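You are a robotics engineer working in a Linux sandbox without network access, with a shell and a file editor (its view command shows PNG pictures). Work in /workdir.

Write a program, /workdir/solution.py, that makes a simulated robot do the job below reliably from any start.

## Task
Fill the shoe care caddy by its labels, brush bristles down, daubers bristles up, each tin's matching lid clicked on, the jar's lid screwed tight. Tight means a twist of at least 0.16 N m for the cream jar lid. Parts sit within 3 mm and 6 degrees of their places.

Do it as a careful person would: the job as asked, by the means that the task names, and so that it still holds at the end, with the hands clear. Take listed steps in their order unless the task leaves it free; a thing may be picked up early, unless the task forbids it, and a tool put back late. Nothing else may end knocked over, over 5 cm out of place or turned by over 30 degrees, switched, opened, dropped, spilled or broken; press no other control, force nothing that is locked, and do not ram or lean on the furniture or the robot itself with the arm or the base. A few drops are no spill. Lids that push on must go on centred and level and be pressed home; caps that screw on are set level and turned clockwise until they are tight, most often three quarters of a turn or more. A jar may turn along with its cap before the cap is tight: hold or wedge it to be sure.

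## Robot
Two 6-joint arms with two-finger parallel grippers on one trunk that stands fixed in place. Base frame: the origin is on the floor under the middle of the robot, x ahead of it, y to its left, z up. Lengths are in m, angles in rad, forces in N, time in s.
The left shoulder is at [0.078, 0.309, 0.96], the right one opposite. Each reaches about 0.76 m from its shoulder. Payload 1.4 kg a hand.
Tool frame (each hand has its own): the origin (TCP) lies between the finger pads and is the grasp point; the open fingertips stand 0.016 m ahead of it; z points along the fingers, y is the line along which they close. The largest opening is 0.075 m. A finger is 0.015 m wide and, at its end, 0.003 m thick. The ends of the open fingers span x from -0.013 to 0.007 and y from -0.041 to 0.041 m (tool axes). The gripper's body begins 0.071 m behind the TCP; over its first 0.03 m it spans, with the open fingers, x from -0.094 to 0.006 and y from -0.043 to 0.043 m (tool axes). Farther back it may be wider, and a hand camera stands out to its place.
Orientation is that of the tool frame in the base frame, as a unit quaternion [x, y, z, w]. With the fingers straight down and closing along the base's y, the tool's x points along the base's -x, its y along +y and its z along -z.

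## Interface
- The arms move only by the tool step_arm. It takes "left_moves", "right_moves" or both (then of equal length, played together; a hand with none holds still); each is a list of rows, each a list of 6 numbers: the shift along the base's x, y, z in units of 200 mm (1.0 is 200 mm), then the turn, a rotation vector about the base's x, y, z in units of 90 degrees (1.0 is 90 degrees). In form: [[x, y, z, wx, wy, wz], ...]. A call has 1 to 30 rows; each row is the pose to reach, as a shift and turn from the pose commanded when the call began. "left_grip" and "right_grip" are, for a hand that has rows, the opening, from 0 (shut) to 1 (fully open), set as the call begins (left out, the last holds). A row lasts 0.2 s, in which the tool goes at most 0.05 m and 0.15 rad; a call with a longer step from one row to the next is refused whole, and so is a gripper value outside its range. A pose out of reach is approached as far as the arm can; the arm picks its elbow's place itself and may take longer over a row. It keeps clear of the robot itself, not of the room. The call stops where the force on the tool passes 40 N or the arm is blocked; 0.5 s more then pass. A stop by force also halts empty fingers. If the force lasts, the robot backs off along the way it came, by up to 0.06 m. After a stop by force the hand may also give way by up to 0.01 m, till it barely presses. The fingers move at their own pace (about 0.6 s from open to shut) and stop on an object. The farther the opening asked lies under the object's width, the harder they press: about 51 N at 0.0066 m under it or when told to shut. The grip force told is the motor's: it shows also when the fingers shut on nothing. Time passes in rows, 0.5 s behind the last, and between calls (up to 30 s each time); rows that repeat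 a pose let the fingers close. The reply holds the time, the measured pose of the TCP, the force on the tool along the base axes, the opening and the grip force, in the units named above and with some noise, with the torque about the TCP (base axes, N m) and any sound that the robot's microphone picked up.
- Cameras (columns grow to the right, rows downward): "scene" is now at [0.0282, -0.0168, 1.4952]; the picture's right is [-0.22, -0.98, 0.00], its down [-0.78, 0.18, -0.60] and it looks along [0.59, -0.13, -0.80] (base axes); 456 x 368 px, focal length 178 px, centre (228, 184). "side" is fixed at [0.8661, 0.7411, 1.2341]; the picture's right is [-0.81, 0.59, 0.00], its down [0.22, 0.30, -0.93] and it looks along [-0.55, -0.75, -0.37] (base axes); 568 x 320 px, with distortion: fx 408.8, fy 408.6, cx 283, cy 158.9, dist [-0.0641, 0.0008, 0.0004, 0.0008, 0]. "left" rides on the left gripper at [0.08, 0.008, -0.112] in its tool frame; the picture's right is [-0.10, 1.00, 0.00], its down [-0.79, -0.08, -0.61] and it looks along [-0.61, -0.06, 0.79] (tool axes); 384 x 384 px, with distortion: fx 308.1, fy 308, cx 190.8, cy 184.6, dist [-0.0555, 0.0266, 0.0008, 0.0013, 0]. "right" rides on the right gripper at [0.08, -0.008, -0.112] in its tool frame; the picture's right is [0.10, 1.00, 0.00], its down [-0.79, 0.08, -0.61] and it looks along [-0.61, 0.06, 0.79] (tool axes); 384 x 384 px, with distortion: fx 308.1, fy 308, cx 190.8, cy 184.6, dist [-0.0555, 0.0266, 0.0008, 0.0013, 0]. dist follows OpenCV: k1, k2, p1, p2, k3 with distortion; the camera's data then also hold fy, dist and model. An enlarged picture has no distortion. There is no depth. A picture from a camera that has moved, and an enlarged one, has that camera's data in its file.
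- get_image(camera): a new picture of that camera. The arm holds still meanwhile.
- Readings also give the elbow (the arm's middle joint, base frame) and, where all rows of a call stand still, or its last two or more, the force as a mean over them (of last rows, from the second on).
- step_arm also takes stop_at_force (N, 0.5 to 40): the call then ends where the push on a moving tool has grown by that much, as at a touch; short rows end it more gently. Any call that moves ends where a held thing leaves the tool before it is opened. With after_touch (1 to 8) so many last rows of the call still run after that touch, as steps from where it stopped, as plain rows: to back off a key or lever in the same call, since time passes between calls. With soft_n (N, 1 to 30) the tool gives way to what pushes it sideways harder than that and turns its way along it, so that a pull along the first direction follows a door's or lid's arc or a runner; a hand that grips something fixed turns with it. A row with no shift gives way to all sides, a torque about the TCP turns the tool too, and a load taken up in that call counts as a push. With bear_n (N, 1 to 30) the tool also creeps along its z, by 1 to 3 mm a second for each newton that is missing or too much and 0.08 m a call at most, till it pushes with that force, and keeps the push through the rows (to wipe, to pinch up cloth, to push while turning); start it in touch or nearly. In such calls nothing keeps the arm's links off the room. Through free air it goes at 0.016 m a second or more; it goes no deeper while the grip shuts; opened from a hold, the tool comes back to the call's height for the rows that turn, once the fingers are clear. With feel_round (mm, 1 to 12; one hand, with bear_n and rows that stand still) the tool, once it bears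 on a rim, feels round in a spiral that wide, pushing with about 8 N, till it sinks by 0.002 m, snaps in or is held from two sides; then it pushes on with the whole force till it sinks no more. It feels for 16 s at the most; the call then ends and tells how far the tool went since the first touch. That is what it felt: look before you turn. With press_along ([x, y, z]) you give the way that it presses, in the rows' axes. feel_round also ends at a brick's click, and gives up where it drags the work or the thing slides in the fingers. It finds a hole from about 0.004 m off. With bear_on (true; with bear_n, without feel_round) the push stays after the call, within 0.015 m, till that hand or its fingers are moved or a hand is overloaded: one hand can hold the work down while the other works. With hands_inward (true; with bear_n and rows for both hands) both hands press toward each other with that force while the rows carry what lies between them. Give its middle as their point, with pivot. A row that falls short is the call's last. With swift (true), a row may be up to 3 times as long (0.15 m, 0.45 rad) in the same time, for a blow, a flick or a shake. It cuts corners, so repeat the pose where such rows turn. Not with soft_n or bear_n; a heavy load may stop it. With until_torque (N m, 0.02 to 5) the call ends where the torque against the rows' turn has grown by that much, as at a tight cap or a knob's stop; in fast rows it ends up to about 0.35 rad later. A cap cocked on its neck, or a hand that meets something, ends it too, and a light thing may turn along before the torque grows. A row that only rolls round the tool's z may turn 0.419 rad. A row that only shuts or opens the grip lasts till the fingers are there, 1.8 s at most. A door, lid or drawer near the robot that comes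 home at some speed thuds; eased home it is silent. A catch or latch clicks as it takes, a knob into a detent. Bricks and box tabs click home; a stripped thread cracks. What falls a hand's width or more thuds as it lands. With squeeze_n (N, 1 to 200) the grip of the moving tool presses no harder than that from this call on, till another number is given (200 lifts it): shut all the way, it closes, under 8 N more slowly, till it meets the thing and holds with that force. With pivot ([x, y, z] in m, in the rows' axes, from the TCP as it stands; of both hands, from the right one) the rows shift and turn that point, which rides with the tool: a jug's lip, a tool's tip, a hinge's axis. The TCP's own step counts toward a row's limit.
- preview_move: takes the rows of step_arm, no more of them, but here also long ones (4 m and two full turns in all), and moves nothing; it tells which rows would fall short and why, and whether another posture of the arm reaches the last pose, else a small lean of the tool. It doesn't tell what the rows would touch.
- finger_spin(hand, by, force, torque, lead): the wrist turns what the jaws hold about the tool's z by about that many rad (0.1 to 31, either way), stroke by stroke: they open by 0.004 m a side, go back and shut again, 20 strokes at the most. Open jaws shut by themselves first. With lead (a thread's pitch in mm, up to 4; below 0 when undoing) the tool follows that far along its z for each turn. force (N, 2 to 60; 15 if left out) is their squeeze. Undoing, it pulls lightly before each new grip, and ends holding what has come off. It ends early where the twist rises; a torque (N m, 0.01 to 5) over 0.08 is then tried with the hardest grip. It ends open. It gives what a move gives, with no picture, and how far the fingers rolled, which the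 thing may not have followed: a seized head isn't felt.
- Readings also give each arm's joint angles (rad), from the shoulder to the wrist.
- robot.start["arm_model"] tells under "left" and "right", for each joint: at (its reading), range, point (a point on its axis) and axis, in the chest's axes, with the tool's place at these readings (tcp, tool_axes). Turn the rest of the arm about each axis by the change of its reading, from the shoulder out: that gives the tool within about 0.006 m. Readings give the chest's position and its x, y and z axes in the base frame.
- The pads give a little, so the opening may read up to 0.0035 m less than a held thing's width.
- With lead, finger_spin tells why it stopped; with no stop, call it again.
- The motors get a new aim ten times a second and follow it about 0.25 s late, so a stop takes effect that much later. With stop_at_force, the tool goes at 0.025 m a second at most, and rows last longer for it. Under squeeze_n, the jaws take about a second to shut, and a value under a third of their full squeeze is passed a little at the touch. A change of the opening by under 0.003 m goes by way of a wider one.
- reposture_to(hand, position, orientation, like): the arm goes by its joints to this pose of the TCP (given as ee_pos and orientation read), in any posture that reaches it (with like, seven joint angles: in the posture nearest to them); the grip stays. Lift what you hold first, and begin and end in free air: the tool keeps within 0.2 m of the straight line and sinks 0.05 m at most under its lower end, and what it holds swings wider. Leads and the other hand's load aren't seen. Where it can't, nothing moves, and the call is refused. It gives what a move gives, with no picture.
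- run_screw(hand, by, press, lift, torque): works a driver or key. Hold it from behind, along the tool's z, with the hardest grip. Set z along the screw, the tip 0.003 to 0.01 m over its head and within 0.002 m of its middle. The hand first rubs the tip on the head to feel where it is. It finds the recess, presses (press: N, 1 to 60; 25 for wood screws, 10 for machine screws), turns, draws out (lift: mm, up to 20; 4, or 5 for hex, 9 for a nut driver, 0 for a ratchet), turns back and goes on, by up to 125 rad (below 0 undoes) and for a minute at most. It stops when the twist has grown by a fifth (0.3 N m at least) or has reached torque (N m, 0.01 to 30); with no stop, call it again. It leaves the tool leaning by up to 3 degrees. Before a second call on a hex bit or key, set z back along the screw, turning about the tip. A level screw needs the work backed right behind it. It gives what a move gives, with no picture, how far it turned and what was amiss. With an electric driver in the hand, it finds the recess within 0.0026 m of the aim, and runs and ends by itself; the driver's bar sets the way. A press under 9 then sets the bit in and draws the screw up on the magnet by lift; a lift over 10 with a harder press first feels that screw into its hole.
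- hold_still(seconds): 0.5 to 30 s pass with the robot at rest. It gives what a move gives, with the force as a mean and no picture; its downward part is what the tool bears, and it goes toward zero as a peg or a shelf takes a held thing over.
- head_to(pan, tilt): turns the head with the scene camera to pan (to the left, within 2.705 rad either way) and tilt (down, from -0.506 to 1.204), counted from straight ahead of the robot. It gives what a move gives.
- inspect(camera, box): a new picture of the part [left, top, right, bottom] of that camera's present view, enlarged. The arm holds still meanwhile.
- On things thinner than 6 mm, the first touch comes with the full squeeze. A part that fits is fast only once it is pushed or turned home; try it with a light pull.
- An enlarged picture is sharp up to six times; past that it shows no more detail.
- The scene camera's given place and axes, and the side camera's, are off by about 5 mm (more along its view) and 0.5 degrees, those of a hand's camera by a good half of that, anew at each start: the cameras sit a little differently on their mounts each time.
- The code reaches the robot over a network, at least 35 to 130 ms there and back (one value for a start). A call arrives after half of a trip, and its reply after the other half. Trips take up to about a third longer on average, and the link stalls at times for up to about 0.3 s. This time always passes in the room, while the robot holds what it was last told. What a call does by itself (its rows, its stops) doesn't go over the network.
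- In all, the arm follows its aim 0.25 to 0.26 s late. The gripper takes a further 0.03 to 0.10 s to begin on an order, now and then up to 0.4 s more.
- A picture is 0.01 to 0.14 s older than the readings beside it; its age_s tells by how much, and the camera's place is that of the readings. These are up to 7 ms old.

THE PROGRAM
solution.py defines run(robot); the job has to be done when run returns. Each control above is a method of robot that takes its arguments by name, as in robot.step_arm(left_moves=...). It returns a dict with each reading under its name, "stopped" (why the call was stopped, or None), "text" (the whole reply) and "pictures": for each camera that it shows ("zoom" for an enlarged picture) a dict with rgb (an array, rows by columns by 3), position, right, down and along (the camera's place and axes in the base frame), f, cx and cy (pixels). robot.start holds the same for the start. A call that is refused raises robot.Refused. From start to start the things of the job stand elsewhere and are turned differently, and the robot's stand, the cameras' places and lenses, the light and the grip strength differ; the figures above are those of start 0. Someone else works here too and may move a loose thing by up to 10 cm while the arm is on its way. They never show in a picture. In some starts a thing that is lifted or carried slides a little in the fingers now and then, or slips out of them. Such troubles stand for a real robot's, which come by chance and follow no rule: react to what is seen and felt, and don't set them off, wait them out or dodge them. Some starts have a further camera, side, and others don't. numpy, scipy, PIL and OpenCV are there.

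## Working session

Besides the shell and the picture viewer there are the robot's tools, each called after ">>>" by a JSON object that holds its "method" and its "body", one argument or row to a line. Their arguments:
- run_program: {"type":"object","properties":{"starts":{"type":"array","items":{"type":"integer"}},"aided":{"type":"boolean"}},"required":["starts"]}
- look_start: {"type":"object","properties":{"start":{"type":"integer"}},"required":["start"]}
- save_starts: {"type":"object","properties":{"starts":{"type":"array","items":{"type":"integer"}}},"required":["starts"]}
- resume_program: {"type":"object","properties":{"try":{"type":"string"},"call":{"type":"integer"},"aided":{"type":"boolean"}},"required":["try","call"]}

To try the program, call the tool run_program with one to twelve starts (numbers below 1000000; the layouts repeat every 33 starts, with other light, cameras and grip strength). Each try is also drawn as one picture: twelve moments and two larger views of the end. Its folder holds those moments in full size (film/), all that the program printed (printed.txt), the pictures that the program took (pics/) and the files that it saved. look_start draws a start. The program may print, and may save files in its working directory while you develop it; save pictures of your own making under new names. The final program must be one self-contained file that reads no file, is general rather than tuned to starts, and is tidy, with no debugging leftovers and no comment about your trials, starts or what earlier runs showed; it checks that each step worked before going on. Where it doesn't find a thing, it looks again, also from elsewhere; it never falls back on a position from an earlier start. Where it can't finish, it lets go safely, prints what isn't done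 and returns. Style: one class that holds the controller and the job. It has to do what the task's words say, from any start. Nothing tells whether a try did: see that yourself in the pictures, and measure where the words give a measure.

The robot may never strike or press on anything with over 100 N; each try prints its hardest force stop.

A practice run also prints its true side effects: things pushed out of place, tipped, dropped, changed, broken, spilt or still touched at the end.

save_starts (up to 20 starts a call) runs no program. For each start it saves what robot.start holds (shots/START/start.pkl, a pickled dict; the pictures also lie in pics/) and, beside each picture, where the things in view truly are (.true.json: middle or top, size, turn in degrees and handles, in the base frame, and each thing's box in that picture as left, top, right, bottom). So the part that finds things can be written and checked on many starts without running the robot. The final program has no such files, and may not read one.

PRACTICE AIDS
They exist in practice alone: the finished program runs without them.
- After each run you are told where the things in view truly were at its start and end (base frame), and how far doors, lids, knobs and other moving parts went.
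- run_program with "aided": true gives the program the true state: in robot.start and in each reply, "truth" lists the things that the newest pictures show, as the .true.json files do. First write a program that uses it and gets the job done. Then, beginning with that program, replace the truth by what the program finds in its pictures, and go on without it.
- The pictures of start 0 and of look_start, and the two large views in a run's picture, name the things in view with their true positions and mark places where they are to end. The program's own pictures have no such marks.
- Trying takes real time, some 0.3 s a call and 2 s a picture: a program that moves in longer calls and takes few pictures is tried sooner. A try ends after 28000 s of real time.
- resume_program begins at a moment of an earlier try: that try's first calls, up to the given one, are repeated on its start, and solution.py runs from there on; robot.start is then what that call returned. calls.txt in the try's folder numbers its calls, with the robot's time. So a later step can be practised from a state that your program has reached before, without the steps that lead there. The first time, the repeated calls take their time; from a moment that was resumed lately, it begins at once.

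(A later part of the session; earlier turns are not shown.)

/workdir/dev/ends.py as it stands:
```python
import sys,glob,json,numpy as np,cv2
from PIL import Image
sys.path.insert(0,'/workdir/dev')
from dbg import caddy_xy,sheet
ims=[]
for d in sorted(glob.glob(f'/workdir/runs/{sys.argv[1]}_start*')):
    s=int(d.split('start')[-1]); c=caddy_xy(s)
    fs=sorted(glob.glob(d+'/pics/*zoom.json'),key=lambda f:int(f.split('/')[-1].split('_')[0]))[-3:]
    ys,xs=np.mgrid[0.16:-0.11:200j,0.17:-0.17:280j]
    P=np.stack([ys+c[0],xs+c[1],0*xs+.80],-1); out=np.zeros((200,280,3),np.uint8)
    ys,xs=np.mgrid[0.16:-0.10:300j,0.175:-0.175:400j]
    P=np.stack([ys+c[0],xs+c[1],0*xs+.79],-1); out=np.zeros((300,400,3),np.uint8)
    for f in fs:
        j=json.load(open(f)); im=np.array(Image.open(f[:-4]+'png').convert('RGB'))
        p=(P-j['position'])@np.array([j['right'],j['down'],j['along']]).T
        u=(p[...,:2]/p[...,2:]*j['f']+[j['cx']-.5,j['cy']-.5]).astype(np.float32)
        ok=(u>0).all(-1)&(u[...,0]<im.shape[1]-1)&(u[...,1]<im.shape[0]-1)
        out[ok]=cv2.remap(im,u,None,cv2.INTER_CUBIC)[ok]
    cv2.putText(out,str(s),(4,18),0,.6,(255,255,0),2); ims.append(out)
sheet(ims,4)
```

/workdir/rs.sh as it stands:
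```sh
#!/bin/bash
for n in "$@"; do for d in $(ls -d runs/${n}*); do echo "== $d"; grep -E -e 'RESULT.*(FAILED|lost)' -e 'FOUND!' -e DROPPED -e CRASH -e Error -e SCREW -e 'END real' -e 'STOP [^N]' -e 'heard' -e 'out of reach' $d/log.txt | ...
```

>>> {"method": "run_program", "body": {
  "starts": [1056,1057,1058,1059,1060,1061,1062,1063,1064,1065,1066,1067]
}}

```text
start 1056: the program ran to its end; ended at 1214 s after 696 calls; force stops 0; side effects: none; picture: runs/055_start1056/film.png
truly, at the start (base frame, m): black wax tin middle [0.401, 0.1, 0.775], turned 66.0 degrees; brown wax tin middle [0.549, 0.234, 0.769], turned 134.0 degrees; red wax tin middle [0.59, 0.055, 0.775], turned -90.0 degrees; shoe cream jar middle [0.566, 0.145, 0.787], turned -94.0 degrees; horsehair brush middle [0.582, -0.525, 0.779], turned 173.0 degrees; suede block middle [0.409, -0.34, 0.778], turned -85.0 degrees; black dauber middle [0.527, 0.031, 0.811], turned -115.0 degrees; white dauber middle [0.48, -0.01, 0.811], turned -90.0 degrees; black wax lid middle [0.595, -0.435, 0.769], turned -90.0 degrees; brown wax lid middle [0.372, -0.414, 0.766], turned -88.0 degrees; red wax lid middle [0.39, -0.576, 0.769], turned -29.0 degrees; cream jar lid middle [0.385, 0.206, 0.765], turned 171.0 degrees
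truly, at the end (base frame, m): black wax tin middle [0.501, -0.091, 0.785], turned 55.0 degrees; brown wax tin middle [0.501, -0.166, 0.785], turned 14.0 degrees; red wax tin middle [0.502, -0.24, 0.785], turned -29.0 degrees; shoe cream jar middle [0.502, -0.313, 0.797], turned 163.0 degrees; horsehair brush middle [0.602, -0.118, 0.789], turned -90.0 degrees; suede block middle [0.602, -0.224, 0.788], turned -90.0 degrees; black dauber middle [0.604, -0.277, 0.821], turned -145.0 degrees; white dauber middle [0.604, -0.327, 0.821], turned -121.0 degrees; black wax lid middle [0.501, -0.091, 0.794], turned -61.0 degrees; brown wax lid middle [0.501, -0.166, 0.794], turned -71.0 degrees; red wax lid middle [0.502, -0.24, 0.794], turned 16.0 degrees; cream jar lid middle [0.502, -0.313, 0.819], turned 49.0 degrees
truly, parts that move: spray trigger turns from 0 (shut) to 20 (open) degrees: -0 at the start, -0 to -0 on the way, -0 at the end
The caddy is filled and all lids are on.

start 1057: the program ran to its end; ended at 1277 s after 756 calls; force stops 0; side effects: none; picture: runs/055_start1057/film.png
truly, at the start (base frame, m): black wax tin middle [0.476, 0.211, 0.775], turned -36.0 degrees; brown wax tin middle [0.493, 0.324, 0.775], turned 178.0 degrees; red wax tin middle [0.571, 0.212, 0.775], turned 151.0 degrees; shoe cream jar middle [0.585, 0.383, 0.781], turned -127.0 degrees; horsehair brush middle [0.58, -0.365, 0.779], turned 0.0 degrees; suede block middle [0.524, -0.434, 0.778], turned -116.0 degrees; black dauber middle [0.545, 0.14, 0.811], turned -90.0 degrees; white dauber middle [0.451, 0.143, 0.811], turned -4.0 degrees; black wax lid middle [0.595, -0.285, 0.769], turned -90.0 degrees; brown wax lid middle [0.387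, -0.346, 0.769], turned -86.0 degrees; red wax lid middle [0.453, -0.433, 0.769], turned 26.0 degrees; cream jar lid middle [0.376, 0.266, 0.767], turned -133.0 degrees; shoe care work board middle [0.515, -0.05, 0.768], turned -90.0 degrees; shoe care caddy middle [0.535, -0.05, 0.782], turned -90.0 degrees
truly, at the end (base frame, m): black wax tin middle [0.5, 0.061, 0.785], turned -93.0 degrees; brown wax tin middle [0.5, -0.013, 0.785], turned 150.0 degrees; red wax tin middle [0.5, -0.088, 0.785], turned 167.0 degrees; shoe cream jar middle [0.5, -0.16, 0.797], turned 58.0 degrees; horsehair brush middle [0.6, 0.031, 0.789], turned 90.0 degrees; suede block middle [0.6, -0.07, 0.788], turned -90.0 degrees; black dauber middle [0.602, -0.124, 0.821], turned -123.0 degrees; white dauber middle [0.602, -0.174, 0.821], turned -32.0 degrees; black wax lid middle [0.5, 0.061, 0.794], turned -32.0 degrees; brown wax lid middle [0.5, -0.013, 0.794], turned -42.0 degrees; red wax lid middle [0.5, -0.088, 0.794], turned 90.0 degrees; cream jar lid middle [0.5, -0.16, 0.819], turned -133.0 degrees; measuring jug middle [0.2, -0.88, 0.872], turned 110.0 degrees; sponge middle [0.03, -0.85, 0.816]
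truly, parts that move: spray trigger turns from 0 (shut) to 20 (open) degrees: -0 at the start, -0 to -0 on the way, -0 at the end
The caddy is filled and all lids are on.

start 1058: the program ran to its end; ended at 1132 s after 629 calls; force stops 0; side effects: none; picture: runs/055_start1058/film.png
truly, at the start (base frame, m): black wax tin middle [0.346, 0.057, 0.775], turned 103.0 degrees; brown wax tin middle [0.465, 0.195, 0.775], turned -90.0 degrees; red wax tin middle [0.54, 0.105, 0.775], turned -90.0 degrees; shoe cream jar middle [0.541, 0.245, 0.787], turned -85.0 degrees; horsehair brush middle [0.552, -0.496, 0.779], turned -110.0 degrees; suede block middle [0.319, -0.165, 0.774], turned 42.0 degrees; black dauber middle [0.495, 0.04, 0.811], turned -90.0 degrees; white dauber middle [0.43, 0.04, 0.811], turned -90.0 degrees; black wax lid middle [0.528, -0.379, 0.769], turned -45.0 degrees; brown wax lid middle [0.335, -0.388, 0.769], turned -7.0 degrees; red wax lid middle [0.414, -0.54, 0.769], turned 67.0 degrees; cream jar lid middle [0.326, 0.203, 0.767], turned -68.0 degrees; shoe care caddy middle [0.485, -0.15, 0.782], turned -90.0 degrees; shoe care work board middle [0.465, -0.15, 0.768], turned -90.0 degrees; lower side post middle [0.741, -0.2, 0.832], turned -88.0 degrees; loose side post middle [0.761, -0.105, 0.926], turned -112.0 degrees
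truly, at the end (base frame, m): black wax tin middle [0.449, -0.039, 0.785], turned 44.0 degrees; brown wax tin middle [0.45, -0.113, 0.785], turned -120.0 degrees; red wax tin middle [0.449, -0.187, 0.785], turned -120.0 degrees; shoe cream jar middle [0.449, -0.26, 0.797], turned 146.0 degrees; horsehair brush middle [0.549, -0.066, 0.789], turned 89.0 degrees; suede block middle [0.55, -0.17, 0.788], turned -90.0 degrees; black dauber middle [0.551, -0.224, 0.821], turned -119.0 degrees; white dauber middle [0.551, -0.274, 0.821], turned -121.0 degrees; black wax lid middle [0.449, -0.039, 0.794], turned 28.0 degrees; brown wax lid middle [0.45, -0.113, 0.794], turned 19.0 degrees; red wax lid middle [0.449, -0.187, 0.794], turned 111.0 degrees; cream jar lid middle [0.449, -0.26, 0.819], turned -63.0 degrees
truly, parts that move: spray trigger turns from 0 (shut) to 20 (open) degrees: -0 at the start, -0 to -0 on the way, -0 at the end
The caddy is filled and all lids are on.

start 1059: the program ran to its end; ended at 1101 s after 582 calls; force stops 0; side effects: none; picture: runs/055_start1059/film.png
truly, at the start (base frame, m): black wax tin middle [0.316, 0.099, 0.775], turned -11.0 degrees; brown wax tin middle [0.364, 0.274, 0.771], turned 45.0 degrees; red wax tin middle [0.426, 0.119, 0.775], turned 89.0 degrees; shoe cream jar middle [0.448, 0.233, 0.787], turned -59.0 degrees; horsehair brush middle [0.438, -0.499, 0.779], turned -72.0 degrees; suede block middle [0.255, -0.542, 0.778], turned 139.0 degrees; black dauber middle [0.395, 0.04, 0.811], turned -90.0 degrees; white dauber middle [0.282, 0.033, 0.811], turned 179.0 degrees; black wax lid middle [0.445, -0.385, 0.769], turned -90.0 degrees; brown wax lid middle [0.219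, -0.32, 0.765], turned -163.0 degrees; red wax lid middle [0.345, -0.496, 0.769], turned 35.0 degrees; cream jar lid middle [0.241, 0.271, 0.764], turned -61.0 degrees; shoe care caddy middle [0.385, -0.15, 0.782], turned -90.0 degrees; shoe care work board middle [0.365, -0.15, 0.768], turned -90.0 degrees; loose side post middle [0.661, -0.105, 0.926], turned -112.0 degrees; lower side post middle [0.641, -0.2, 0.832], turned -88.0 degrees
truly, at the end (base frame, m): black wax tin middle [0.349, -0.04, 0.785], turned -72.0 degrees; brown wax tin middle [0.349, -0.114, 0.785], turned -180.0 degrees; red wax tin middle [0.349, -0.187, 0.785], turned 50.0 degrees; shoe cream jar middle [0.349, -0.26, 0.797], turned -144.0 degrees; horsehair brush middle [0.45, -0.066, 0.789], turned 90.0 degrees; suede block middle [0.449, -0.171, 0.788], turned -90.0 degrees; black dauber middle [0.451, -0.224, 0.821], turned -105.0 degrees; white dauber middle [0.452, -0.274, 0.821], turned 163.0 degrees; black wax lid middle [0.349, -0.04, 0.794], turned 61.0 degrees; brown wax lid middle [0.349, -0.114, 0.794], turned -44.0 degrees; red wax lid middle [0.349, -0.187, 0.794], turned 95.0 degrees; cream jar lid middle [0.349, -0.26, 0.819], turned -11.0 degrees; spray trigger middle [0.622, -0.562, 0.948], turned to -0.0 degrees (shut 0.0, open 20.0)
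truly, parts that move: spray trigger turns from 0 (shut) to 20 (open) degrees: -0 at the start, -0 to -0 on the way, -0 at the end
The caddy is filled and all lids are on.

start 1060: the program ran to its end; ended at 988 s after 543 calls; force stops 0; side effects: none; picture: runs/055_start1060/film.png
truly, at the start (base frame, m): black wax tin middle [0.305, 0.21, 0.775], turned 3.0 degrees; brown wax tin middle [0.396, 0.312, 0.775], turned 2.0 degrees; red wax tin middle [0.478, 0.209, 0.775], turned 100.0 degrees; shoe cream jar middle [0.5, 0.295, 0.787], turned -90.0 degrees; horsehair brush middle [0.447, -0.432, 0.779], turned 57.0 degrees; suede block middle [0.407, -0.315, 0.778], turned -164.0 degrees; black dauber middle [0.445, 0.14, 0.811], turned -90.0 degrees; white dauber middle [0.38, 0.14, 0.811], turned -90.0 degrees; black wax lid middle [0.495, -0.285, 0.769], turned -90.0 degrees; brown wax lid middle [0.268, -0.25, 0.765], turned 71.0 degrees; red wax lid middle [0.278, -0.369, 0.768], turned -102.0 degrees; cream jar lid middle [0.31, 0.355, 0.769], turned -104.0 degrees; shoe care work board middle [0.415, -0.05, 0.768], turned -90.0 degrees; shoe care caddy middle [0.435, -0.05, 0.782], turned -90.0 degrees; spray trigger middle [0.672, -0.462, 0.948], turned to -0.0 degrees (shut 0.0, open 20.0); shoe cleaner spray bottle middle [0.646, -0.464, 0.872], turned -174.0 degrees
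truly, at the end (base frame, m): black wax tin middle [0.399, 0.061, 0.785], turned -44.0 degrees; brown wax tin middle [0.399, -0.013, 0.785], turned -41.0 degrees; red wax tin middle [0.399, -0.088, 0.785], turned 38.0 degrees; shoe cream jar middle [0.4, -0.16, 0.797], turned 122.0 degrees; horsehair brush middle [0.499, 0.034, 0.789], turned 90.0 degrees; suede block middle [0.499, -0.071, 0.788], turned -91.0 degrees; black dauber middle [0.502, -0.124, 0.821], turned -105.0 degrees; white dauber middle [0.502, -0.174, 0.821], turned -162.0 degrees; black wax lid middle [0.399, 0.061, 0.794], turned 120.0 degrees; brown wax lid middle [0.399, -0.013, 0.794], turned 85.0 degrees; red wax lid middle [0.399, -0.088, 0.794], turned -13.0 degrees; cream jar lid middle [0.4, -0.16, 0.819], turned -116.0 degrees; measuring jug middle [0.1, -0.88, 0.872], turned 110.0 degrees
truly, parts that move: spray trigger turns from 0 (shut) to 20 (open) degrees: -0 at the start, -0 to -0 on the way, -0 at the end
The caddy is filled and all lids are on.

start 1061: the program ran to its end; ended at 919 s after 520 calls; force stops 0; side effects: none; picture: runs/055_start1061/film.png
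truly, at the start (base frame, m): black wax tin middle [0.29, 0.155, 0.775], turned -90.0 degrees; brown wax tin middle [0.357, 0.306, 0.775], turned -134.0 degrees; red wax tin middle [0.44, 0.155, 0.775], turned -90.0 degrees; shoe cream jar middle [0.45, 0.284, 0.787], turned 113.0 degrees; horsehair brush middle [0.445, -0.439, 0.779], turned 93.0 degrees; suede block middle [0.516, -0.133, 0.767], turned 100.0 degrees; black dauber middle [0.37, 0.103, 0.811], turned 13.0 degrees; white dauber middle [0.33, 0.09, 0.811], turned -90.0 degrees; black wax lid middle [0.445, -0.335, 0.769], turned -90.0 degrees; brown wax lid middle [0.312, -0.313, 0.769], turned -124.0 degrees; red wax lid middle [0.255, -0.42, 0.769], turned -138.0 degrees; cream jar lid middle [0.254, 0.306, 0.769], turned -122.0 degrees; shoe care work board middle [0.365, -0.1, 0.768], turned -90.0 degrees; shoe care caddy middle [0.385, -0.1, 0.782], turned -90.0 degrees; spray trigger middle [0.622, -0.512, 0.948], turned to -0.0 degrees (shut 0.0, open 20.0); lower side post middle [0.634, 0.092, 0.832], turned -88.0 degrees
truly, at the end (base frame, m): black wax tin middle [0.349, 0.01, 0.785], turned 167.0 degrees; brown wax tin middle [0.349, -0.063, 0.785], turned 169.0 degrees; red wax tin middle [0.349, -0.137, 0.785], turned -117.0 degrees; shoe cream jar middle [0.349, -0.21, 0.797], turned -61.0 degrees; horsehair brush middle [0.448, -0.019, 0.789], turned -90.0 degrees; suede block middle [0.45, -0.12, 0.788], turned 90.0 degrees; black dauber middle [0.451, -0.174, 0.821], turned -18.0 degrees; white dauber middle [0.451, -0.224, 0.821], turned -59.0 degrees; black wax lid middle [0.349, 0.01, 0.794], turned 15.0 degrees; brown wax lid middle [0.349, -0.063, 0.794], turned -79.0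 degrees; red wax lid middle [0.349, -0.137, 0.794], turned -138.0 degrees; cream jar lid middle [0.349, -0.21, 0.819], turned 107.0 degrees; spray trigger middle [0.622, -0.512, 0.948], turned to -0.0 degrees (shut 0.0, open 20.0)
truly, parts that move: spray trigger turns from 0 (shut) to 20 (open) degrees: -0 at the start, -0 to -0 on the way, -0 at the end
The caddy is filled and all lids are on.

start 1062: the program ran to its end; ended at 1200 s after 678 calls; force stops 0; side effects: none; picture: runs/055_start1062/film.png
truly, at the start (base frame, m): black wax tin middle [0.323, 0.147, 0.772], turned -118.0 degrees; brown wax tin middle [0.465, 0.245, 0.775], turned -90.0 degrees; red wax tin middle [0.54, 0.155, 0.775], turned -90.0 degrees; shoe cream jar middle [0.552, 0.285, 0.787], turned 170.0 degrees; horsehair brush middle [0.463, -0.482, 0.779], turned -5.0 degrees; suede block middle [0.564, -0.445, 0.778], turned 135.0 degrees; black dauber middle [0.458, 0.131, 0.811], turned 178.0 degrees; white dauber middle [0.43, 0.09, 0.811], turned -90.0 degrees; black wax lid middle [0.545, -0.335, 0.769], turned -90.0 degrees; brown wax lid middle [0.327, -0.288, 0.767], turned 27.0 degrees; red wax lid middle [0.344, -0.442, 0.769], turned -86.0 degrees; cream jar lid middle [0.346, 0.294, 0.769], turned 72.0 degrees; shoe care work board middle [0.465, -0.1, 0.768], turned -90.0 degrees; shoe care caddy middle [0.485, -0.1, 0.782], turned -90.0 degrees
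truly, at the end (base frame, m): black wax tin middle [0.451, 0.01, 0.785], turned 89.0 degrees; brown wax tin middle [0.45, -0.065, 0.785], turned -130.0 degrees; red wax tin middle [0.449, -0.138, 0.785], turned 168.0 degrees; shoe cream jar middle [0.45, -0.211, 0.797], turned 51.0 degrees; horsehair brush middle [0.551, -0.017, 0.789], turned 90.0 degrees; suede block middle [0.55, -0.122, 0.788], turned -91.0 degrees; black dauber middle [0.552, -0.175, 0.821], turned 125.0 degrees; white dauber middle [0.553, -0.225, 0.821], turned -123.0 degrees; black wax lid middle [0.451, 0.01, 0.794], turned -44.0 degrees; brown wax lid middle [0.45, -0.065, 0.794], turned -6.0 degrees; red wax lid middle [0.449, -0.138, 0.794], turned -58.0 degrees; cream jar lid middle [0.45, -0.211, 0.819], turned 61.0 degrees
truly, parts that move: spray trigger turns from 0 (shut) to 20 (open) degrees: -0 at the start, -0 to -0 on the way, -0 at the end
The caddy is filled and all lids are on.

start 1063: the program ran to its end; ended at 1084 s after 603 calls; force stops 0; side effects: none; picture: runs/055_start1063/film.png
truly, at the start (base frame, m): black wax tin middle [0.39, 0.105, 0.775], turned -90.0 degrees; brown wax tin middle [0.467, 0.22, 0.775], turned 94.0 degrees; red wax tin middle [0.54, 0.105, 0.775], turned -90.0 degrees; shoe cream jar middle [0.552, 0.319, 0.772], turned 2.0 degrees; horsehair brush middle [0.53, -0.465, 0.779], turned 0.0 degrees; suede block middle [0.493, -0.518, 0.778], turned -61.0 degrees; black dauber middle [0.495, 0.04, 0.811], turned -90.0 degrees; white dauber middle [0.475, 0.085, 0.811], turned 144.0 degrees; black wax lid middle [0.545, -0.385, 0.769], turned -90.0 degrees; brown wax lid middle [0.357, -0.404, 0.769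], turned -132.0 degrees; red wax lid middle [0.367, -0.499, 0.769], turned 105.0 degrees; cream jar lid middle [0.323, 0.152, 0.766], turned -2.0 degrees; shoe care work board middle [0.465, -0.15, 0.768], turned -90.0 degrees; shoe care caddy middle [0.485, -0.15, 0.782], turned -90.0 degrees
truly, at the end (base frame, m): black wax tin middle [0.449, -0.041, 0.785], turned -119.0 degrees; brown wax tin middle [0.449, -0.115, 0.785], turned 57.0 degrees; red wax tin middle [0.45, -0.188, 0.785], turned -47.0 degrees; shoe cream jar middle [0.449, -0.262, 0.797], turned -112.0 degrees; horsehair brush middle [0.551, -0.068, 0.789], turned 90.0 degrees; suede block middle [0.55, -0.171, 0.788], turned 90.0 degrees; black dauber middle [0.552, -0.225, 0.821], turned -166.0 degrees; white dauber middle [0.552, -0.275, 0.821], turned 101.0 degrees; black wax lid middle [0.449, -0.041, 0.794], turned 60.0 degrees; brown wax lid middle [0.449, -0.115, 0.794], turned -72.0 degrees; red wax lid middle [0.45, -0.188, 0.794], turned 135.0 degrees; cream jar lid middle [0.449, -0.262, 0.819], turned -165.0 degrees
truly, parts that move: spray trigger turns from 0 (shut) to 20 (open) degrees: -0 at the start, -0 to -0 on the way, -0 at the end
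The caddy is filled and all lids are on.

start 1064: the program ran to its end; ended at 991 s after 553 calls; force stops 0; side effects: none; picture: runs/055_start1064/film.png
truly, at the start (base frame, m): black wax tin middle [0.362, 0.155, 0.775], turned -120.0 degrees; brown wax tin middle [0.411, 0.286, 0.775], turned -163.0 degrees; red wax tin middle [0.469, 0.165, 0.775], turned 19.0 degrees; shoe cream jar middle [0.492, 0.334, 0.781], turned 151.0 degrees; horsehair brush middle [0.502, -0.485, 0.779], turned 79.0 degrees; suede block middle [0.26, -0.099, 0.772], turned -158.0 degrees; black dauber middle [0.445, 0.09, 0.811], turned -90.0 degrees; white dauber middle [0.337, 0.09, 0.811], turned -81.0 degrees; black wax lid middle [0.495, -0.335, 0.769], turned -90.0 degrees; brown wax lid middle [0.278, -0.39, 0.768], turned 36.0 degrees; red wax lid middle [0.363, -0.516, 0.767], turned -129.0 degrees; cream jar lid middle [0.317, 0.274, 0.769], turned -91.0 degrees; shoe care caddy middle [0.435, -0.1, 0.782], turned -90.0 degrees; shoe care work board middle [0.415, -0.1, 0.768], turned -90.0 degrees; lower side post middle [0.684, 0.092, 0.832], turned -88.0 degrees
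truly, at the end (base frame, m): black wax tin middle [0.399, 0.01, 0.785], turned -172.0 degrees; brown wax tin middle [0.399, -0.063, 0.785], turned 150.0 degrees; red wax tin middle [0.399, -0.138, 0.785], turned -22.0 degrees; shoe cream jar middle [0.399, -0.211, 0.797], turned -89.0 degrees; horsehair brush middle [0.5, -0.018, 0.789], turned -91.0 degrees; suede block middle [0.5, -0.122, 0.788], turned -90.0 degrees; black dauber middle [0.501, -0.174, 0.821], turned -119.0 degrees; white dauber middle [0.501, -0.224, 0.821], turned -171.0 degrees; black wax lid middle [0.399, 0.01, 0.794], turned 58.0 degrees; brown wax lid middle [0.399, -0.063, 0.794], turned -12.0 degrees; red wax lid middle [0.399, -0.138, 0.794], turned -6.0 degrees; cream jar lid middle [0.399, -0.211, 0.819], turned -73.0 degrees
truly, parts that move: spray trigger turns from 0 (shut) to 20 (open) degrees: -0 at the start, -0 to -0 on the way, -0 at the end
The caddy is filled and all lids are on.

start 1065: the program ran to its end; ended at 1036 s after 537 calls; force stops 0; side effects: none; picture: runs/055_start1065/film.png
truly, at the start (base frame, m): black wax tin middle [0.288, 0.191, 0.775], turned -58.0 degrees; brown wax tin middle [0.381, 0.243, 0.775], turned -108.0 degrees; red wax tin middle [0.49, 0.205, 0.775], turned -90.0 degrees; shoe cream jar middle [0.495, 0.337, 0.787], turned -69.0 degrees; horsehair brush middle [0.48, -0.365, 0.779], turned 0.0 degrees; suede block middle [0.298, -0.186, 0.778], turned 24.0 degrees; black dauber middle [0.419, 0.14, 0.811], turned 101.0 degrees; white dauber middle [0.38, 0.14, 0.811], turned -90.0 degrees; black wax lid middle [0.495, -0.285, 0.769], turned -90.0 degrees; brown wax lid middle [0.315, -0.301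, 0.769], turned 65.0 degrees; red wax lid middle [0.336, -0.429, 0.769], turned -133.0 degrees; cream jar lid middle [0.265, 0.281, 0.764], turned -110.0 degrees; shoe care work board middle [0.415, -0.05, 0.768], turned -90.0 degrees; shoe care caddy middle [0.435, -0.05, 0.782], turned -90.0 degrees; lower side post middle [0.684, 0.142, 0.832], turned -88.0 degrees; spare rack shelf middle [0.69, 0.312, 0.758], turned -94.0 degrees
truly, at the end (base frame, m): black wax tin middle [0.399, 0.061, 0.785], turned 1.0 degrees; brown wax tin middle [0.399, -0.014, 0.785], turned -135.0 degrees; red wax tin middle [0.399, -0.087, 0.785], turned -138.0 degrees; shoe cream jar middle [0.4, -0.161, 0.797], turned 127.0 degrees; horsehair brush middle [0.5, 0.033, 0.789], turned 90.0 degrees; suede block middle [0.499, -0.071, 0.788], turned 90.0 degrees; black dauber middle [0.501, -0.124, 0.821], turned 131.0 degrees; white dauber middle [0.501, -0.174, 0.821], turned -166.0 degrees; black wax lid middle [0.399, 0.061, 0.794], turned 136.0 degrees; brown wax lid middle [0.399, -0.014, 0.794], turned 94.0 degrees; red wax lid middle [0.399, -0.087, 0.794], turned -59.0 degrees; cream jar lid middle [0.4, -0.161, 0.819], turned -35.0 degrees; measuring jug middle [0.1, -0.88, 0.872], turned 110.0 degrees
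truly, parts that move: spray trigger turns from 0 (shut) to 20 (open) degrees: -0 at the start, -0 to -0 on the way, -0 at the end
The caddy is filled and all lids are on.

start 1066: the program ran to its end; ended at 1164 s after 609 calls; force stops 0; side effects: none; picture: runs/055_start1066/film.png
truly, at the start (base frame, m): black wax tin middle [0.233, 0.175, 0.775], turned 49.0 degrees; brown wax tin middle [0.335, 0.377, 0.77], turned 22.0 degrees; red wax tin middle [0.422, 0.226, 0.775], turned -155.0 degrees; shoe cream jar middle [0.425, 0.385, 0.776], turned 94.0 degrees; horsehair brush middle [0.433, -0.387, 0.779], turned -46.0 degrees; suede block middle [0.518, -0.043, 0.767], turned 170.0 degrees; black dauber middle [0.373, 0.116, 0.811], turned -113.0 degrees; white dauber middle [0.33, 0.14, 0.811], turned -90.0 degrees; black wax lid middle [0.43, -0.258, 0.769], turned -67.0 degrees; brown wax lid middle [0.222, -0.232, 0.766], turned 71.0 degrees; red wax lid middle [0.266, -0.376, 0.769], turned -128.0 degrees; cream jar lid middle [0.28, 0.295, 0.769], turned -90.0 degrees; shoe care caddy middle [0.385, -0.05, 0.782], turned -90.0 degrees; shoe care work board middle [0.365, -0.05, 0.768], turned -90.0 degrees; lower side post middle [0.634, 0.142, 0.832], turned -88.0 degrees; spare rack shelf middle [0.64, 0.312, 0.758], turned -94.0 degrees
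truly, at the end (base frame, m): black wax tin middle [0.349, 0.062, 0.785], turned -109.0 degrees; brown wax tin middle [0.349, -0.013, 0.785], turned -110.0 degrees; red wax tin middle [0.349, -0.088, 0.785], turned -112.0 degrees; shoe cream jar middle [0.35, -0.161, 0.797], turned 51.0 degrees; horsehair brush middle [0.449, 0.034, 0.789], turned 90.0 degrees; suede block middle [0.449, -0.071, 0.788], turned 89.0 degrees; black dauber middle [0.451, -0.124, 0.821], turned 170.0 degrees; white dauber middle [0.451, -0.174, 0.821], turned -137.0 degrees; black wax lid middle [0.349, 0.062, 0.794], turned 23.0 degrees; brown wax lid middle [0.349, -0.013, 0.794], turned 101.0 degrees; red wax lid middle [0.349, -0.088, 0.794], turned -37.0 degrees; cream jar lid middle [0.35, -0.161, 0.819], turned -88.0 degrees; spray trigger middle [0.622, -0.462, 0.948], turned to -0.0 degrees (shut 0.0, open 20.0)
truly, parts that move: spray trigger turns from 0 (shut) to 20 (open) degrees: -0 at the start, -0 to -0 on the way, -0 at the end
The caddy is filled and all lids are on.

start 1067: the program ran to its end; ended at 1016 s after 565 calls; force stops 0; side effects: none; picture: runs/055_start1067/film.png
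truly, at the start (base frame, m): black wax tin middle [0.299, 0.123, 0.775], turned -50.0 degrees; brown wax tin middle [0.42, 0.294, 0.775], turned -1.0 degrees; red wax tin middle [0.492, 0.19, 0.775], turned -158.0 degrees; shoe cream jar middle [0.49, 0.286, 0.787], turned 21.0 degrees; horsehair brush middle [0.48, -0.415, 0.779], turned 0.0 degrees; suede block middle [0.419, -0.348, 0.778], turned 110.0 degrees; black dauber middle [0.445, 0.09, 0.811], turned -90.0 degrees; white dauber middle [0.38, 0.09, 0.811], turned -90.0 degrees; black wax lid middle [0.495, -0.335, 0.769], turned -90.0 degrees; brown wax lid middle [0.309, -0.309, 0.769], turned -72.0 degrees; red wax lid middle [0.334, -0.455, 0.769], turned 120.0 degrees; cream jar lid middle [0.274, 0.255, 0.766], turned -133.0 degrees; shoe care caddy middle [0.435, -0.1, 0.782], turned -90.0 degrees; shoe care work board middle [0.415, -0.1, 0.768], turned -90.0 degrees; lower side post middle [0.691, -0.15, 0.832], turned -88.0 degrees; loose side post middle [0.711, -0.055, 0.926], turned -112.0 degrees
truly, at the end (base frame, m): black wax tin middle [0.398, 0.011, 0.785], turned 7.0 degrees; brown wax tin middle [0.399, -0.063, 0.785], turned -48.0 degrees; red wax tin middle [0.399, -0.138, 0.785], turned 142.0 degrees; shoe cream jar middle [0.398, -0.211, 0.797], turned -125.0 degrees; horsehair brush middle [0.5, -0.016, 0.789], turned 90.0 degrees; suede block middle [0.499, -0.122, 0.788], turned -90.0 degrees; black dauber middle [0.501, -0.174, 0.821], turned -121.0 degrees; white dauber middle [0.501, -0.224, 0.821], turned -165.0 degrees; black wax lid middle [0.398, 0.011, 0.794], turned 1.0 degrees; brown wax lid middle [0.399, -0.063, 0.794], turned -13.0 degrees; red wax lid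 middle [0.399, -0.138, 0.794], turned -165.0 degrees; cream jar lid middle [0.398, -0.211, 0.819], turned -72.0 degrees
truly, parts that move: spray trigger turns from 0 (shut) to 20 (open) degrees: -0 at the start, -0 to -0 on the way, -0 at the end
The caddy is filled and all lids are on.
```

```bash
cd /workdir && ./rs.sh 055 && python dev/ends.py 055
```

```text
== runs/055_start1056
 274  486.7 RESULT red tin lH1.8@55 lost calls 3  
 323  571.4   CALL step_arm {'bear_n': 9, 'feel_round': 4, 'press_along': [0, 0, -1]} STOP stopped in row 3 (left hand): it sank and bears again, or is held from two sides; the commanded pos
 397  671.9 RESULT red tin lH2.4@55 FAILED calls 118 (-57.1 268.4 -0.7 t1.0) 
 598 1044.2   CALL step_arm {} STOP stopped in row 5 (right hand): the arm was blocked; the commanded pose is now the measured one {'stopped in row 5 (right hand)': 'the arm was blocked; the
 616 1074.3 SCREW True drag 0.095 rel False
 696 1213.4 END real 1658 s cpu 132 undone []
== runs/055_start1057
 217  378.2 RESULT brush lH2.3@55l7 FAILED calls 103 (-123.7 -130.0 -0.6 t0.3) 
 631 1060.0   CALL step_arm {} STOP stopped in row 5 (right hand): the arm was blocked; the commanded pose is now the measured one {'stopped in row 5 (right hand)': 'the arm was blocked; the
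 654 1097.4 SCREW True drag 0.09 rel False
 695 1178.6   CALL step_arm {'bear_n': 9, 'feel_round': 4, 'press_along': [0, 0, -1]} STOP stopped in row 3 (right hand): it sank and bears again, or is held from two sides; the commanded po
 756 1276.6 END real 1808 s cpu 126 undone []
== runs/055_start1058
  94  220.8 RESULT brush rH1.5@-10L4 FAILED calls 12 (67.0 -346.5 -0.7 t0.4) 
 539  980.3 SCREW True drag 0.09 rel False
 629 1131.7 END real 1556 s cpu 144 undone []
== runs/055_start1059
 480  897.0 SCREW True drag 0.09 rel False
 502  938.1 RESULT black dauber rH0.0@10 FAILED calls 14 (10.9 190.6 -0.2 t0.9) 
 582 1100.5 END real 1412 s cpu 123 undone []
== runs/055_start1060
 220  433.3 RESULT brown lid rH0.4@-25 lost calls 3  
 459  842.5 SCREW True drag 0.08499999999999999 rel False
 543  987.3 END real 1245 s cpu 113 undone []
== runs/055_start1061
 437  778.2 SCREW True drag 0.11 rel False
 520  919.3 END real 1206 s cpu 112 undone []
== runs/055_start1062
 278  513.6 RESULT red tin lH0.4@30 FAILED calls 9 (55.0 255.6 0.6 t0.3) 
 540  981.6 SCREW True drag 0.08499999999999999 rel False
 625 1097.5   CALL step_arm {'bear_n': 9, 'feel_round': 4, 'press_along': [0, 0, -1]} STOP stopped in row 3 (right hand): it sank and bears again, or is held from two sides; the commanded po
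 634 1108.4 RESULT black dauber rH0.2@35 FAILED calls 86  
 678 1199.5 END real 1741 s cpu 148 undone []
== runs/055_start1063
 514  939.0 SCREW True drag 0.08499999999999999 rel False
 603 1083.8 END real 1493 s cpu 143 undone []
== runs/055_start1064
 463  842.4 SCREW True drag 0.08499999999999999 rel False
 553  990.8 END real 1342 s cpu 113 undone []
== runs/055_start1065
 435  869.1 SCREW True drag 0.1 rel False
 537 1036.0 END real 1466 s cpu 182 undone []
== runs/055_start1066
 110  241.0 RESULT black tin lH0.5@-20 lost calls 3  
 119  275.1 RESULT black tin lH1.2@-20 lost calls 3  
 518 1001.5 SCREW True drag 0.09 rel False
 532 1029.8 RESULT black dauber lH0.2@35 lost calls 5  
 609 1163.8 END real 1690 s cpu 238 undone []
== runs/055_start1067
 480  863.5 SCREW True drag 0.09 rel False
 565 1015.2 END real 1272 s cpu 110 undone []
```

View /workdir/v.png

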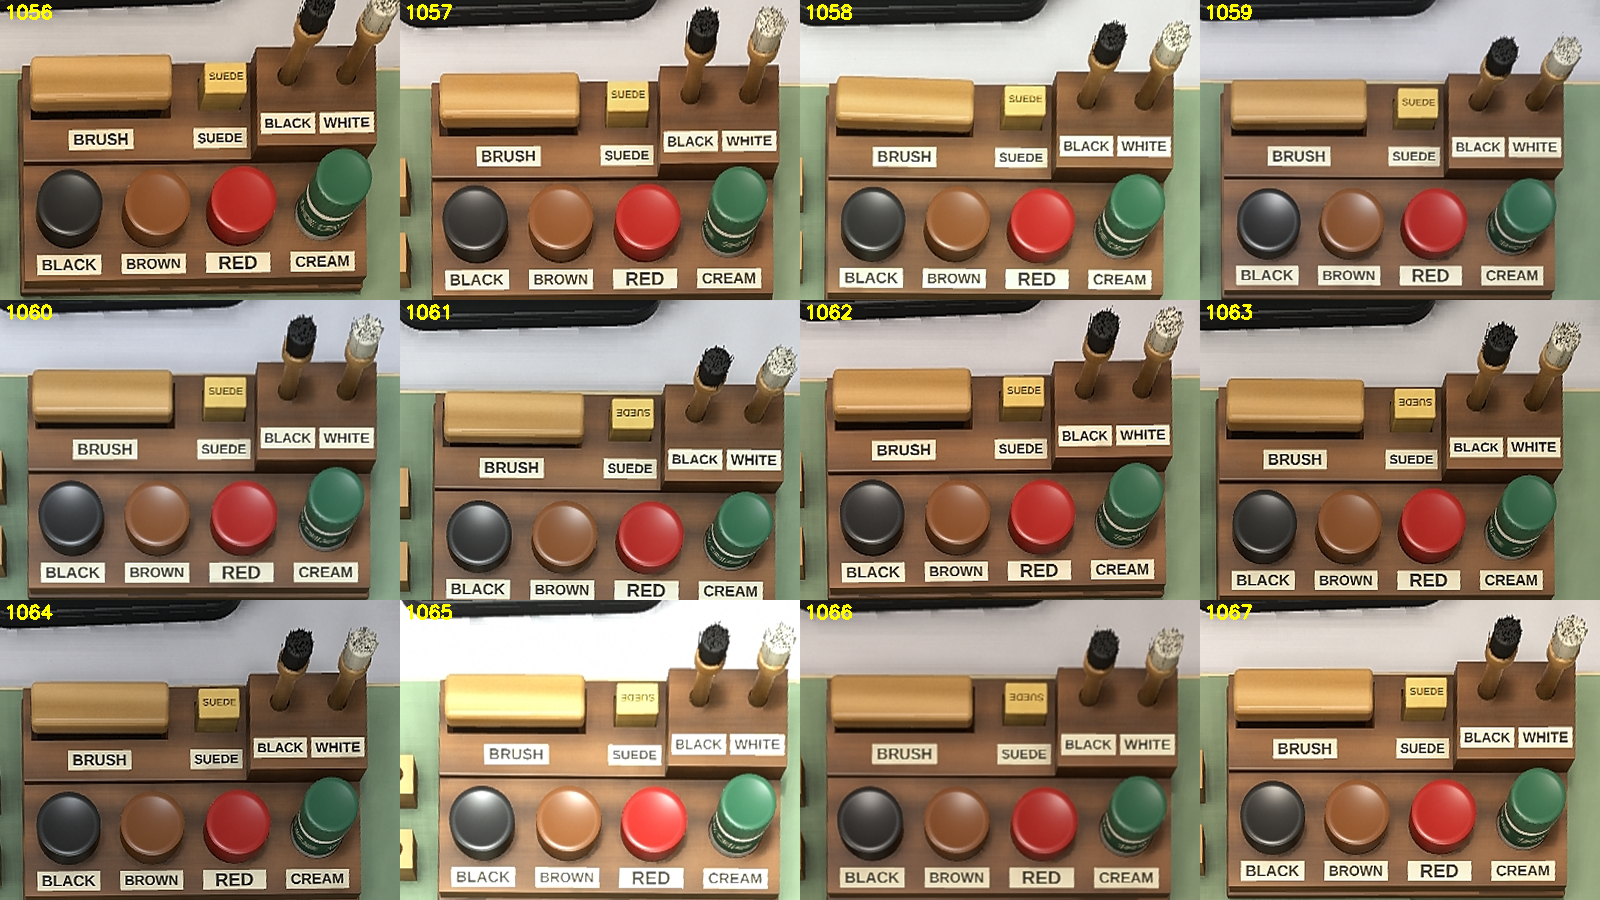

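```bash
cd /workdir && cat lg.sh; awk '$1>=274 && $1<=400' runs/055_start1056/log.txt | cut -c1-200 | head -120
```

```text
#!/bin/bash
# lg.sh RUN from to
awk -v a=${2:-0} -v b=${3:-99999} '$1>=a && $1<=b' runs/$1*/log.txt | grep -v -e 'STOP None {.hardest' -e follow -e CHECKP ${4:+-e "$4"} | sed -E 's/ sd \[.*//; s/^ *([0-9]+) +[0-9.]+ +/\1 /' | cut -c1-165
 274  486.7  cal left v53 sup 0.43 n 30 jump [0.4 -0.9 0.1 | -0.4 0.2 0.1] sd [0.5 1.0 0.3 | 0.2 0.2 0.2]
 274  486.7  located red tin merit 0.00 sup 0.00 n 0 [0.1 -0.1 0.1 | -0.2 -0.4 -0.0] (55.4 255.2 0.0 t0.0)
 274  486.7 RESULT red tin lH1.8@55 lost calls 3  
 275  488.8  follow left True dq [ 0.1 -0.9  0.3 -0.7  0.1  0.2]
 276  495.1  follow left True dq [ 0.2 -0.2 -0.1 -0.   0.2  0.1]
 279  495.1  found v54 red tin m 1.34 (55.3 255.2 -0.1 t0.4) 
 279  495.1 PLAN red tin lH2.4@55 1.9s
 279  495.1 CHECKPOINT 279 MOVE red tin lH2.4@55
 281  508.4  follow left True dq [ 0.3 -0.3  0.  -0.1  0.4 -0.1]
 282  508.4  cal left v55 sup 0.51 n 27 jump [-0.2 -0.0 0.4 | 0.1 -0.0 0.1] sd [0.5 1.0 0.3 | 0.1 0.1 0.1]
 282  508.4  located red tin merit 0.00 sup 0.00 n 0 [0.1 -0.0 0.1 | -0.1 -0.4 0.0] (55.4 255.2 0.0 t0.0)
 286  513.6  settle 0.9 in 3 miss [1.0 0.3 0.6 | -0.2 -0.2 0.1]
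 287  515.6  grip 0.0 -> 52.7 50.6
 287  515.6  pick True
 290  526.1  follow left True dq [ 0.   0.8 -0.4  1.1 -0.3  0.1]
 292  527.3  cal left v56 sup 0.61 n 118 jump [-0.2 0.2 -0.4 | -0.3 0.1 -0.1] sd [0.1 0.4 0.1 | 0.1 0.1 0.1]
 292  527.3  hold red tin sup 0.55 n 82 change [-1.7 0.1 2.9 | 0.1 0.4 -0.1] (-39.1 -37.1 26.2 t1.9) 
 297  533.2  settle 0.7 in 5 miss [-0.1 0.3 -0.4 | 1.2 0.7 0.3]
 299  534.4  cal left v57 sup 0.62 n 111 jump [0.0 0.3 0.4 | -0.1 -0.1 0.0] sd [0.1 0.3 0.1 | 0.1 0.1 0.1]
 299  534.4  hold red tin sup 0.56 n 80 change [0.3 -0.1 -0.6 | -0.0 0.6 0.1] (-36.4 -36.4 26.1 t2.1) 
 299  534.4  settle 4.0 in 0 miss [-0.7 1.5 0.6 | 1.8 1.0 0.4]
 309  546.0  settle 1.4 in 10 miss [-0.9 0.6 -1.8 | 0.0 0.3 0.4]
 311  547.3  cal left v58 sup 0.62 n 82 jump [0.6 0.3 -0.2 | -0.1 -0.0 0.0] sd [0.1 0.3 0.1 | 0.1 0.1 0.1]
 311  547.3  hold red tin sup 0.50 n 78 change [1.7 0.0 -2.8 | -0.3 2.4 0.4] (-37.7 -34.1 23.5 t2.5) 
 311  547.3  settle 8.3 in 0 miss [-2.0 3.7 -2.0 | 2.3 1.0 0.4]
 314  551.4  settle 0.9 in 3 miss [-0.5 0.5 -1.2 | -0.1 -0.0 0.4]
 316  552.6  cal left v59 sup 0.59 n 65 jump [0.2 0.8 0.3 | -0.1 -0.1 -0.0] sd [0.1 0.2 0.1 | 0.1 0.1 0.1]
 316  552.6  hold red tin sup 0.44 n 79 change [-0.4 -0.1 -0.5 | -0.3 -1.3 0.4] (-36.1 -36.5 25.4 t1.7) 
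 316  552.6  settle 3.1 in 0 miss [-0.5 1.3 -0.1 | -1.1 -1.3 0.3]
 317  553.9  settle 1.0 in 1 miss [-0.5 0.6 -1.3 | -1.3 -0.9 0.2]
 319  555.1  cal left v60 sup 0.60 n 60 jump [-0.0 0.0 0.2 | -0.1 0.0 -0.0] sd [0.1 0.2 0.1 | 0.1 0.1 0.1]
 319  555.1  hold red tin sup 0.55 n 69 change [1.4 -0.1 -0.7 | 0.3 2.0 -0.5] (-37.0 -36.2 23.8 t0.6) 
 319  555.1  settle 3.5 in 0 miss [-1.2 1.6 -1.8 | 0.1 0.6 0.2]
 321  557.5  settle 0.9 in 2 miss [-0.4 0.2 -0.0 | -0.0 -0.1 -0.5]
 323  571.4   CALL step_arm {'bear_n': 9, 'feel_round': 4, 'press_along': [0, 0, -1]} STOP stopped in row 3 (left hand): it sank and bears again, or is held from two sides; the commanded pose is now t
 325  573.0  enter True [3.5 -2.4 -3.5 | -2.5 -1.2 0.2] F [-2.9  3.1  2.4]
 326  574.9  lower stopped 7.7 above (-34.0 -40.3 18.0 t1.4) F [-2.6  5.2  1.1] [-0.05 -0.06  0.02]
 330  580.2  follow left True dq [-0.   0.2  0.7 -0.2  0.1  0.1]
 332  581.4  cal left v61 sup 0.53 n 88 jump [-1.1 0.5 -0.8 | 0.2 0.0 -0.1] sd [0.1 0.3 0.1 | 0.1 0.1 0.1]
 332  581.4  hold red tin sup 0.49 n 114 change [-0.6 0.2 1.0 | 0.2 -4.2 -0.2] (-38.6 -34.7 29.0 t3.3) 
 339  589.9  settle 0.9 in 7 miss [0.1 -0.3 -0.6 | -0.1 0.2 -0.5]
 341  591.1  cal left v62 sup 0.58 n 101 jump [-1.6 0.4 0.4 | 0.1 -0.0 -0.1] sd [0.1 0.4 0.1 | 0.1 0.2 0.1]
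 341  591.1  hold red tin sup 0.56 n 82 change [-1.6 0.0 1.9 | -0.2 -1.6 0.3] (-35.3 -41.5 25.5 t1.6) 
 341  591.1  settle 4.6 in 0 miss [-0.4 -2.0 0.0 | -1.3 -1.0 -0.5]
 343  594.0  settle 2.1 in 2 miss [1.4 -0.5 2.7 | -1.2 -1.1 1.0]
 345  595.2  cal left v63 sup 0.62 n 110 jump [0.0 0.5 0.7 | -0.2 -0.2 -0.1] sd [0.1 0.3 0.1 | 0.1 0.2 0.1]
 345  595.2  hold red tin sup 0.47 n 115 change [0.9 -0.3 -1.8 | 0.4 -0.1 -0.6] (-34.6 -37.9 29.2 t2.0) 
 345  595.2  settle 5.1 in 0 miss [0.3 1.6 3.6 | -1.9 -0.7 0.9]
 347  598.3  settle 3.6 in 2 miss [1.0 0.7 4.7 | -1.9 -0.7 -0.0]
 349  599.5  cal left v64 sup 0.57 n 118 jump [-0.6 0.6 -0.7 | -0.0 -0.1 -0.0] sd [0.1 0.3 0.1 | 0.1 0.1 0.1]
 349  599.5  hold red tin sup 0.59 n 82 change [-0.9 0.2 1.9 | -0.4 0.0 0.5] (-33.3 -39.8 29.1 t2.1) 
 349  599.5  settle 2.4 in 0 miss [1.7 -0.4 3.7 | -1.6 -1.3 -0.0]
 351  602.6  settle 2.6 in 2 miss [1.8 -0.6 3.8 | -1.6 -1.3 0.0]
 353  603.9  cal left v65 sup 0.58 n 116 jump [-0.2 0.3 -0.0 | -0.0 -0.0 -0.0] sd [0.1 0.3 0.1 | 0.0 0.1 0.1]
 353  603.9  hold red tin sup 0.60 n 83 change [-0.0 -0.1 -0.1 | 0.1 -0.2 -0.1] (-33.5 -39.9 29.6 t2.3) 
 353  603.9  settle 1.9 in 0 miss [1.5 -0.4 4.1 | -1.8 -1.3 -0.0]
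 355  607.0  settle 1.9 in 2 miss [1.5 -0.6 4.2 | -1.8 -1.3 -0.0]
 357  616.3   CALL step_arm {'bear_n': 9, 'feel_round': 4, 'press_along': [0, 0, -1]} STOP None {'the left tool went since the first touch': [0.0021, -0.0068, 0.0009]}
 358  617.2  enter False [8.6 -10.3 1.1 | -7.3 -5.3 -0.1] F [ 2.4 -3.8  1.1]
 361  622.3  follow left True dq [ 0.  -1.   1.5 -0.6  0.1  0. ]
 363  623.5  cal left v66 sup 0.56 n 207 jump [-0.3 0.8 -0.5 | -0.0 -0.2 -0.2] sd [0.2 0.3 0.1 | 0.0 0.1 0.1]
 363  623.5  hold red tin sup 0.55 n 126 change [-0.2 0.2 0.7 | -0.2 -2.4 0.3] (-36.4 -36.0 38.9 t2.7) 
 365  626.7  settle 8.0 in 2 miss [0.7 0.8 13.5 | -1.5 -2.3 0.0]
 367  627.9  cal left v67 sup 0.58 n 207 jump [-0.1 0.4 0.3 | -0.0 -0.0 -0.0] sd [0.2 0.3 0.1 | 0.0 0.1 0.1]
 367  627.9  hold red tin sup 0.55 n 125 change [-0.1 -0.1 0.2 | 0.1 0.0 -0.1] (-36.4 -35.4 39.2 t2.7) 
 367  627.9  settle 8.8 in 0 miss [0.6 1.1 13.7 | -1.6 -2.2 -0.0]
 369  631.0  settle 8.8 in 2 miss [0.7 1.0 13.9 | -1.6 -2.1 -0.0]
 371  632.3  cal left v68 sup 0.58 n 208 jump [-0.1 0.2 0.1 | -0.0 0.0 0.0] sd [0.2 0.2 0.1 | 0.0 0.1 0.1]
 371  632.3  hold red tin sup 0.55 n 126 change [0.0 0.0 -0.1 | -0.1 0.0 0.1] (-36.5 -35.2 39.6 t2.7) 
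 371  632.3  settle 9.6 in 0 miss [0.5 1.3 14.0 | -1.6 -2.2 -0.0]
 373  635.4  settle 9.5 in 2 miss [0.5 1.2 14.2 | -1.6 -2.2 -0.0]
 375  636.6  cal left v69 sup 0.58 n 209 jump [-0.1 0.1 0.1 | -0.0 0.0 0.0] sd [0.1 0.2 0.1 | 0.0 0.1 0.1]
 375  636.6  hold red tin sup 0.55 n 126 change [0.1 0.0 -0.2 | 0.0 0.0 -0.0] (-36.7 -34.9 39.8 t2.7) 
 375  636.6  settle 10.4 in 0 miss [0.3 1.6 14.3 | -1.6 -2.2 0.0]
 377  639.8  settle 10.1 in 2 miss [0.4 1.4 14.6 | -1.6 -2.2 0.0]
 379  641.0  cal left v70 sup 0.59 n 210 jump [-0.1 0.2 -0.0 | -0.0 0.0 0.0] sd [0.1 0.2 0.1 | 0.0 0.0 0.1]
 379  641.0  hold red tin sup 0.55 n 125 change [-0.0 0.0 0.1 | 0.0 0.0 -0.0] (-36.7 -34.9 40.1 t2.7) 
 379  641.0  settle 10.4 in 0 miss [0.3 1.5 14.7 | -1.6 -2.2 0.0]
 381  644.1  settle 10.0 in 2 miss [0.4 1.3 14.8 | -1.6 -2.2 -0.0]
 381  644.1  enter False [1.1 0.4 19.3 | -1.6 -2.2 -0.1] F [-2.   2.4 -0.9]
 387  660.0  follow left True dq [-0.  -0.1  0.3 -0.2 -0.3 -0.3]
 389  661.2  cal left v71 sup 0.34 n 17 jump [0.0 0.0 0.0 | 0.0 0.0 0.0] sd [1.0 1.0 0.4 | 0.2 0.1 0.2]
 389  661.2  hold red tin sup 0.60 n 126 change [-0.3 -0.4 0.4 | 0.0 -0.1 -0.1] (-60.6 269.3 16.5 t0.2) 
 390  662.9  settle 0.5 in 1 miss [-0.9 -0.2 0.7 | -0.0 0.1 -0.1]
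 391  664.7  lower stopped -2.8 above (-58.5 269.2 -2.8 t0.5) F [ 0.8 -0.7  0. ] [0.   0.05 0.  ]
 395  669.6  grip 67.8 -> 67.6 0.1
 397  671.9  cal left v72 sup 0.54 n 63 jump [1.9 -0.7 0.7 | 0.0 -0.7 0.0] sd [0.8 0.9 0.4 | 0.1 0.1 0.2]
 397  671.9  located red tin merit 1.38 sup 0.66 n 141 [1.6 -0.4 1.8 | -0.5 -0.2 -0.0] (-57.1 268.4 -0.7 t1.0)
 397  671.9 RESULT red tin lH2.4@55 FAILED calls 118 (-57.1 268.4 -0.7 t1.0) 
 399  680.3  follow left True dq [ 0.2 -0.3 -0.4  0.1  0.2  0.9]
```

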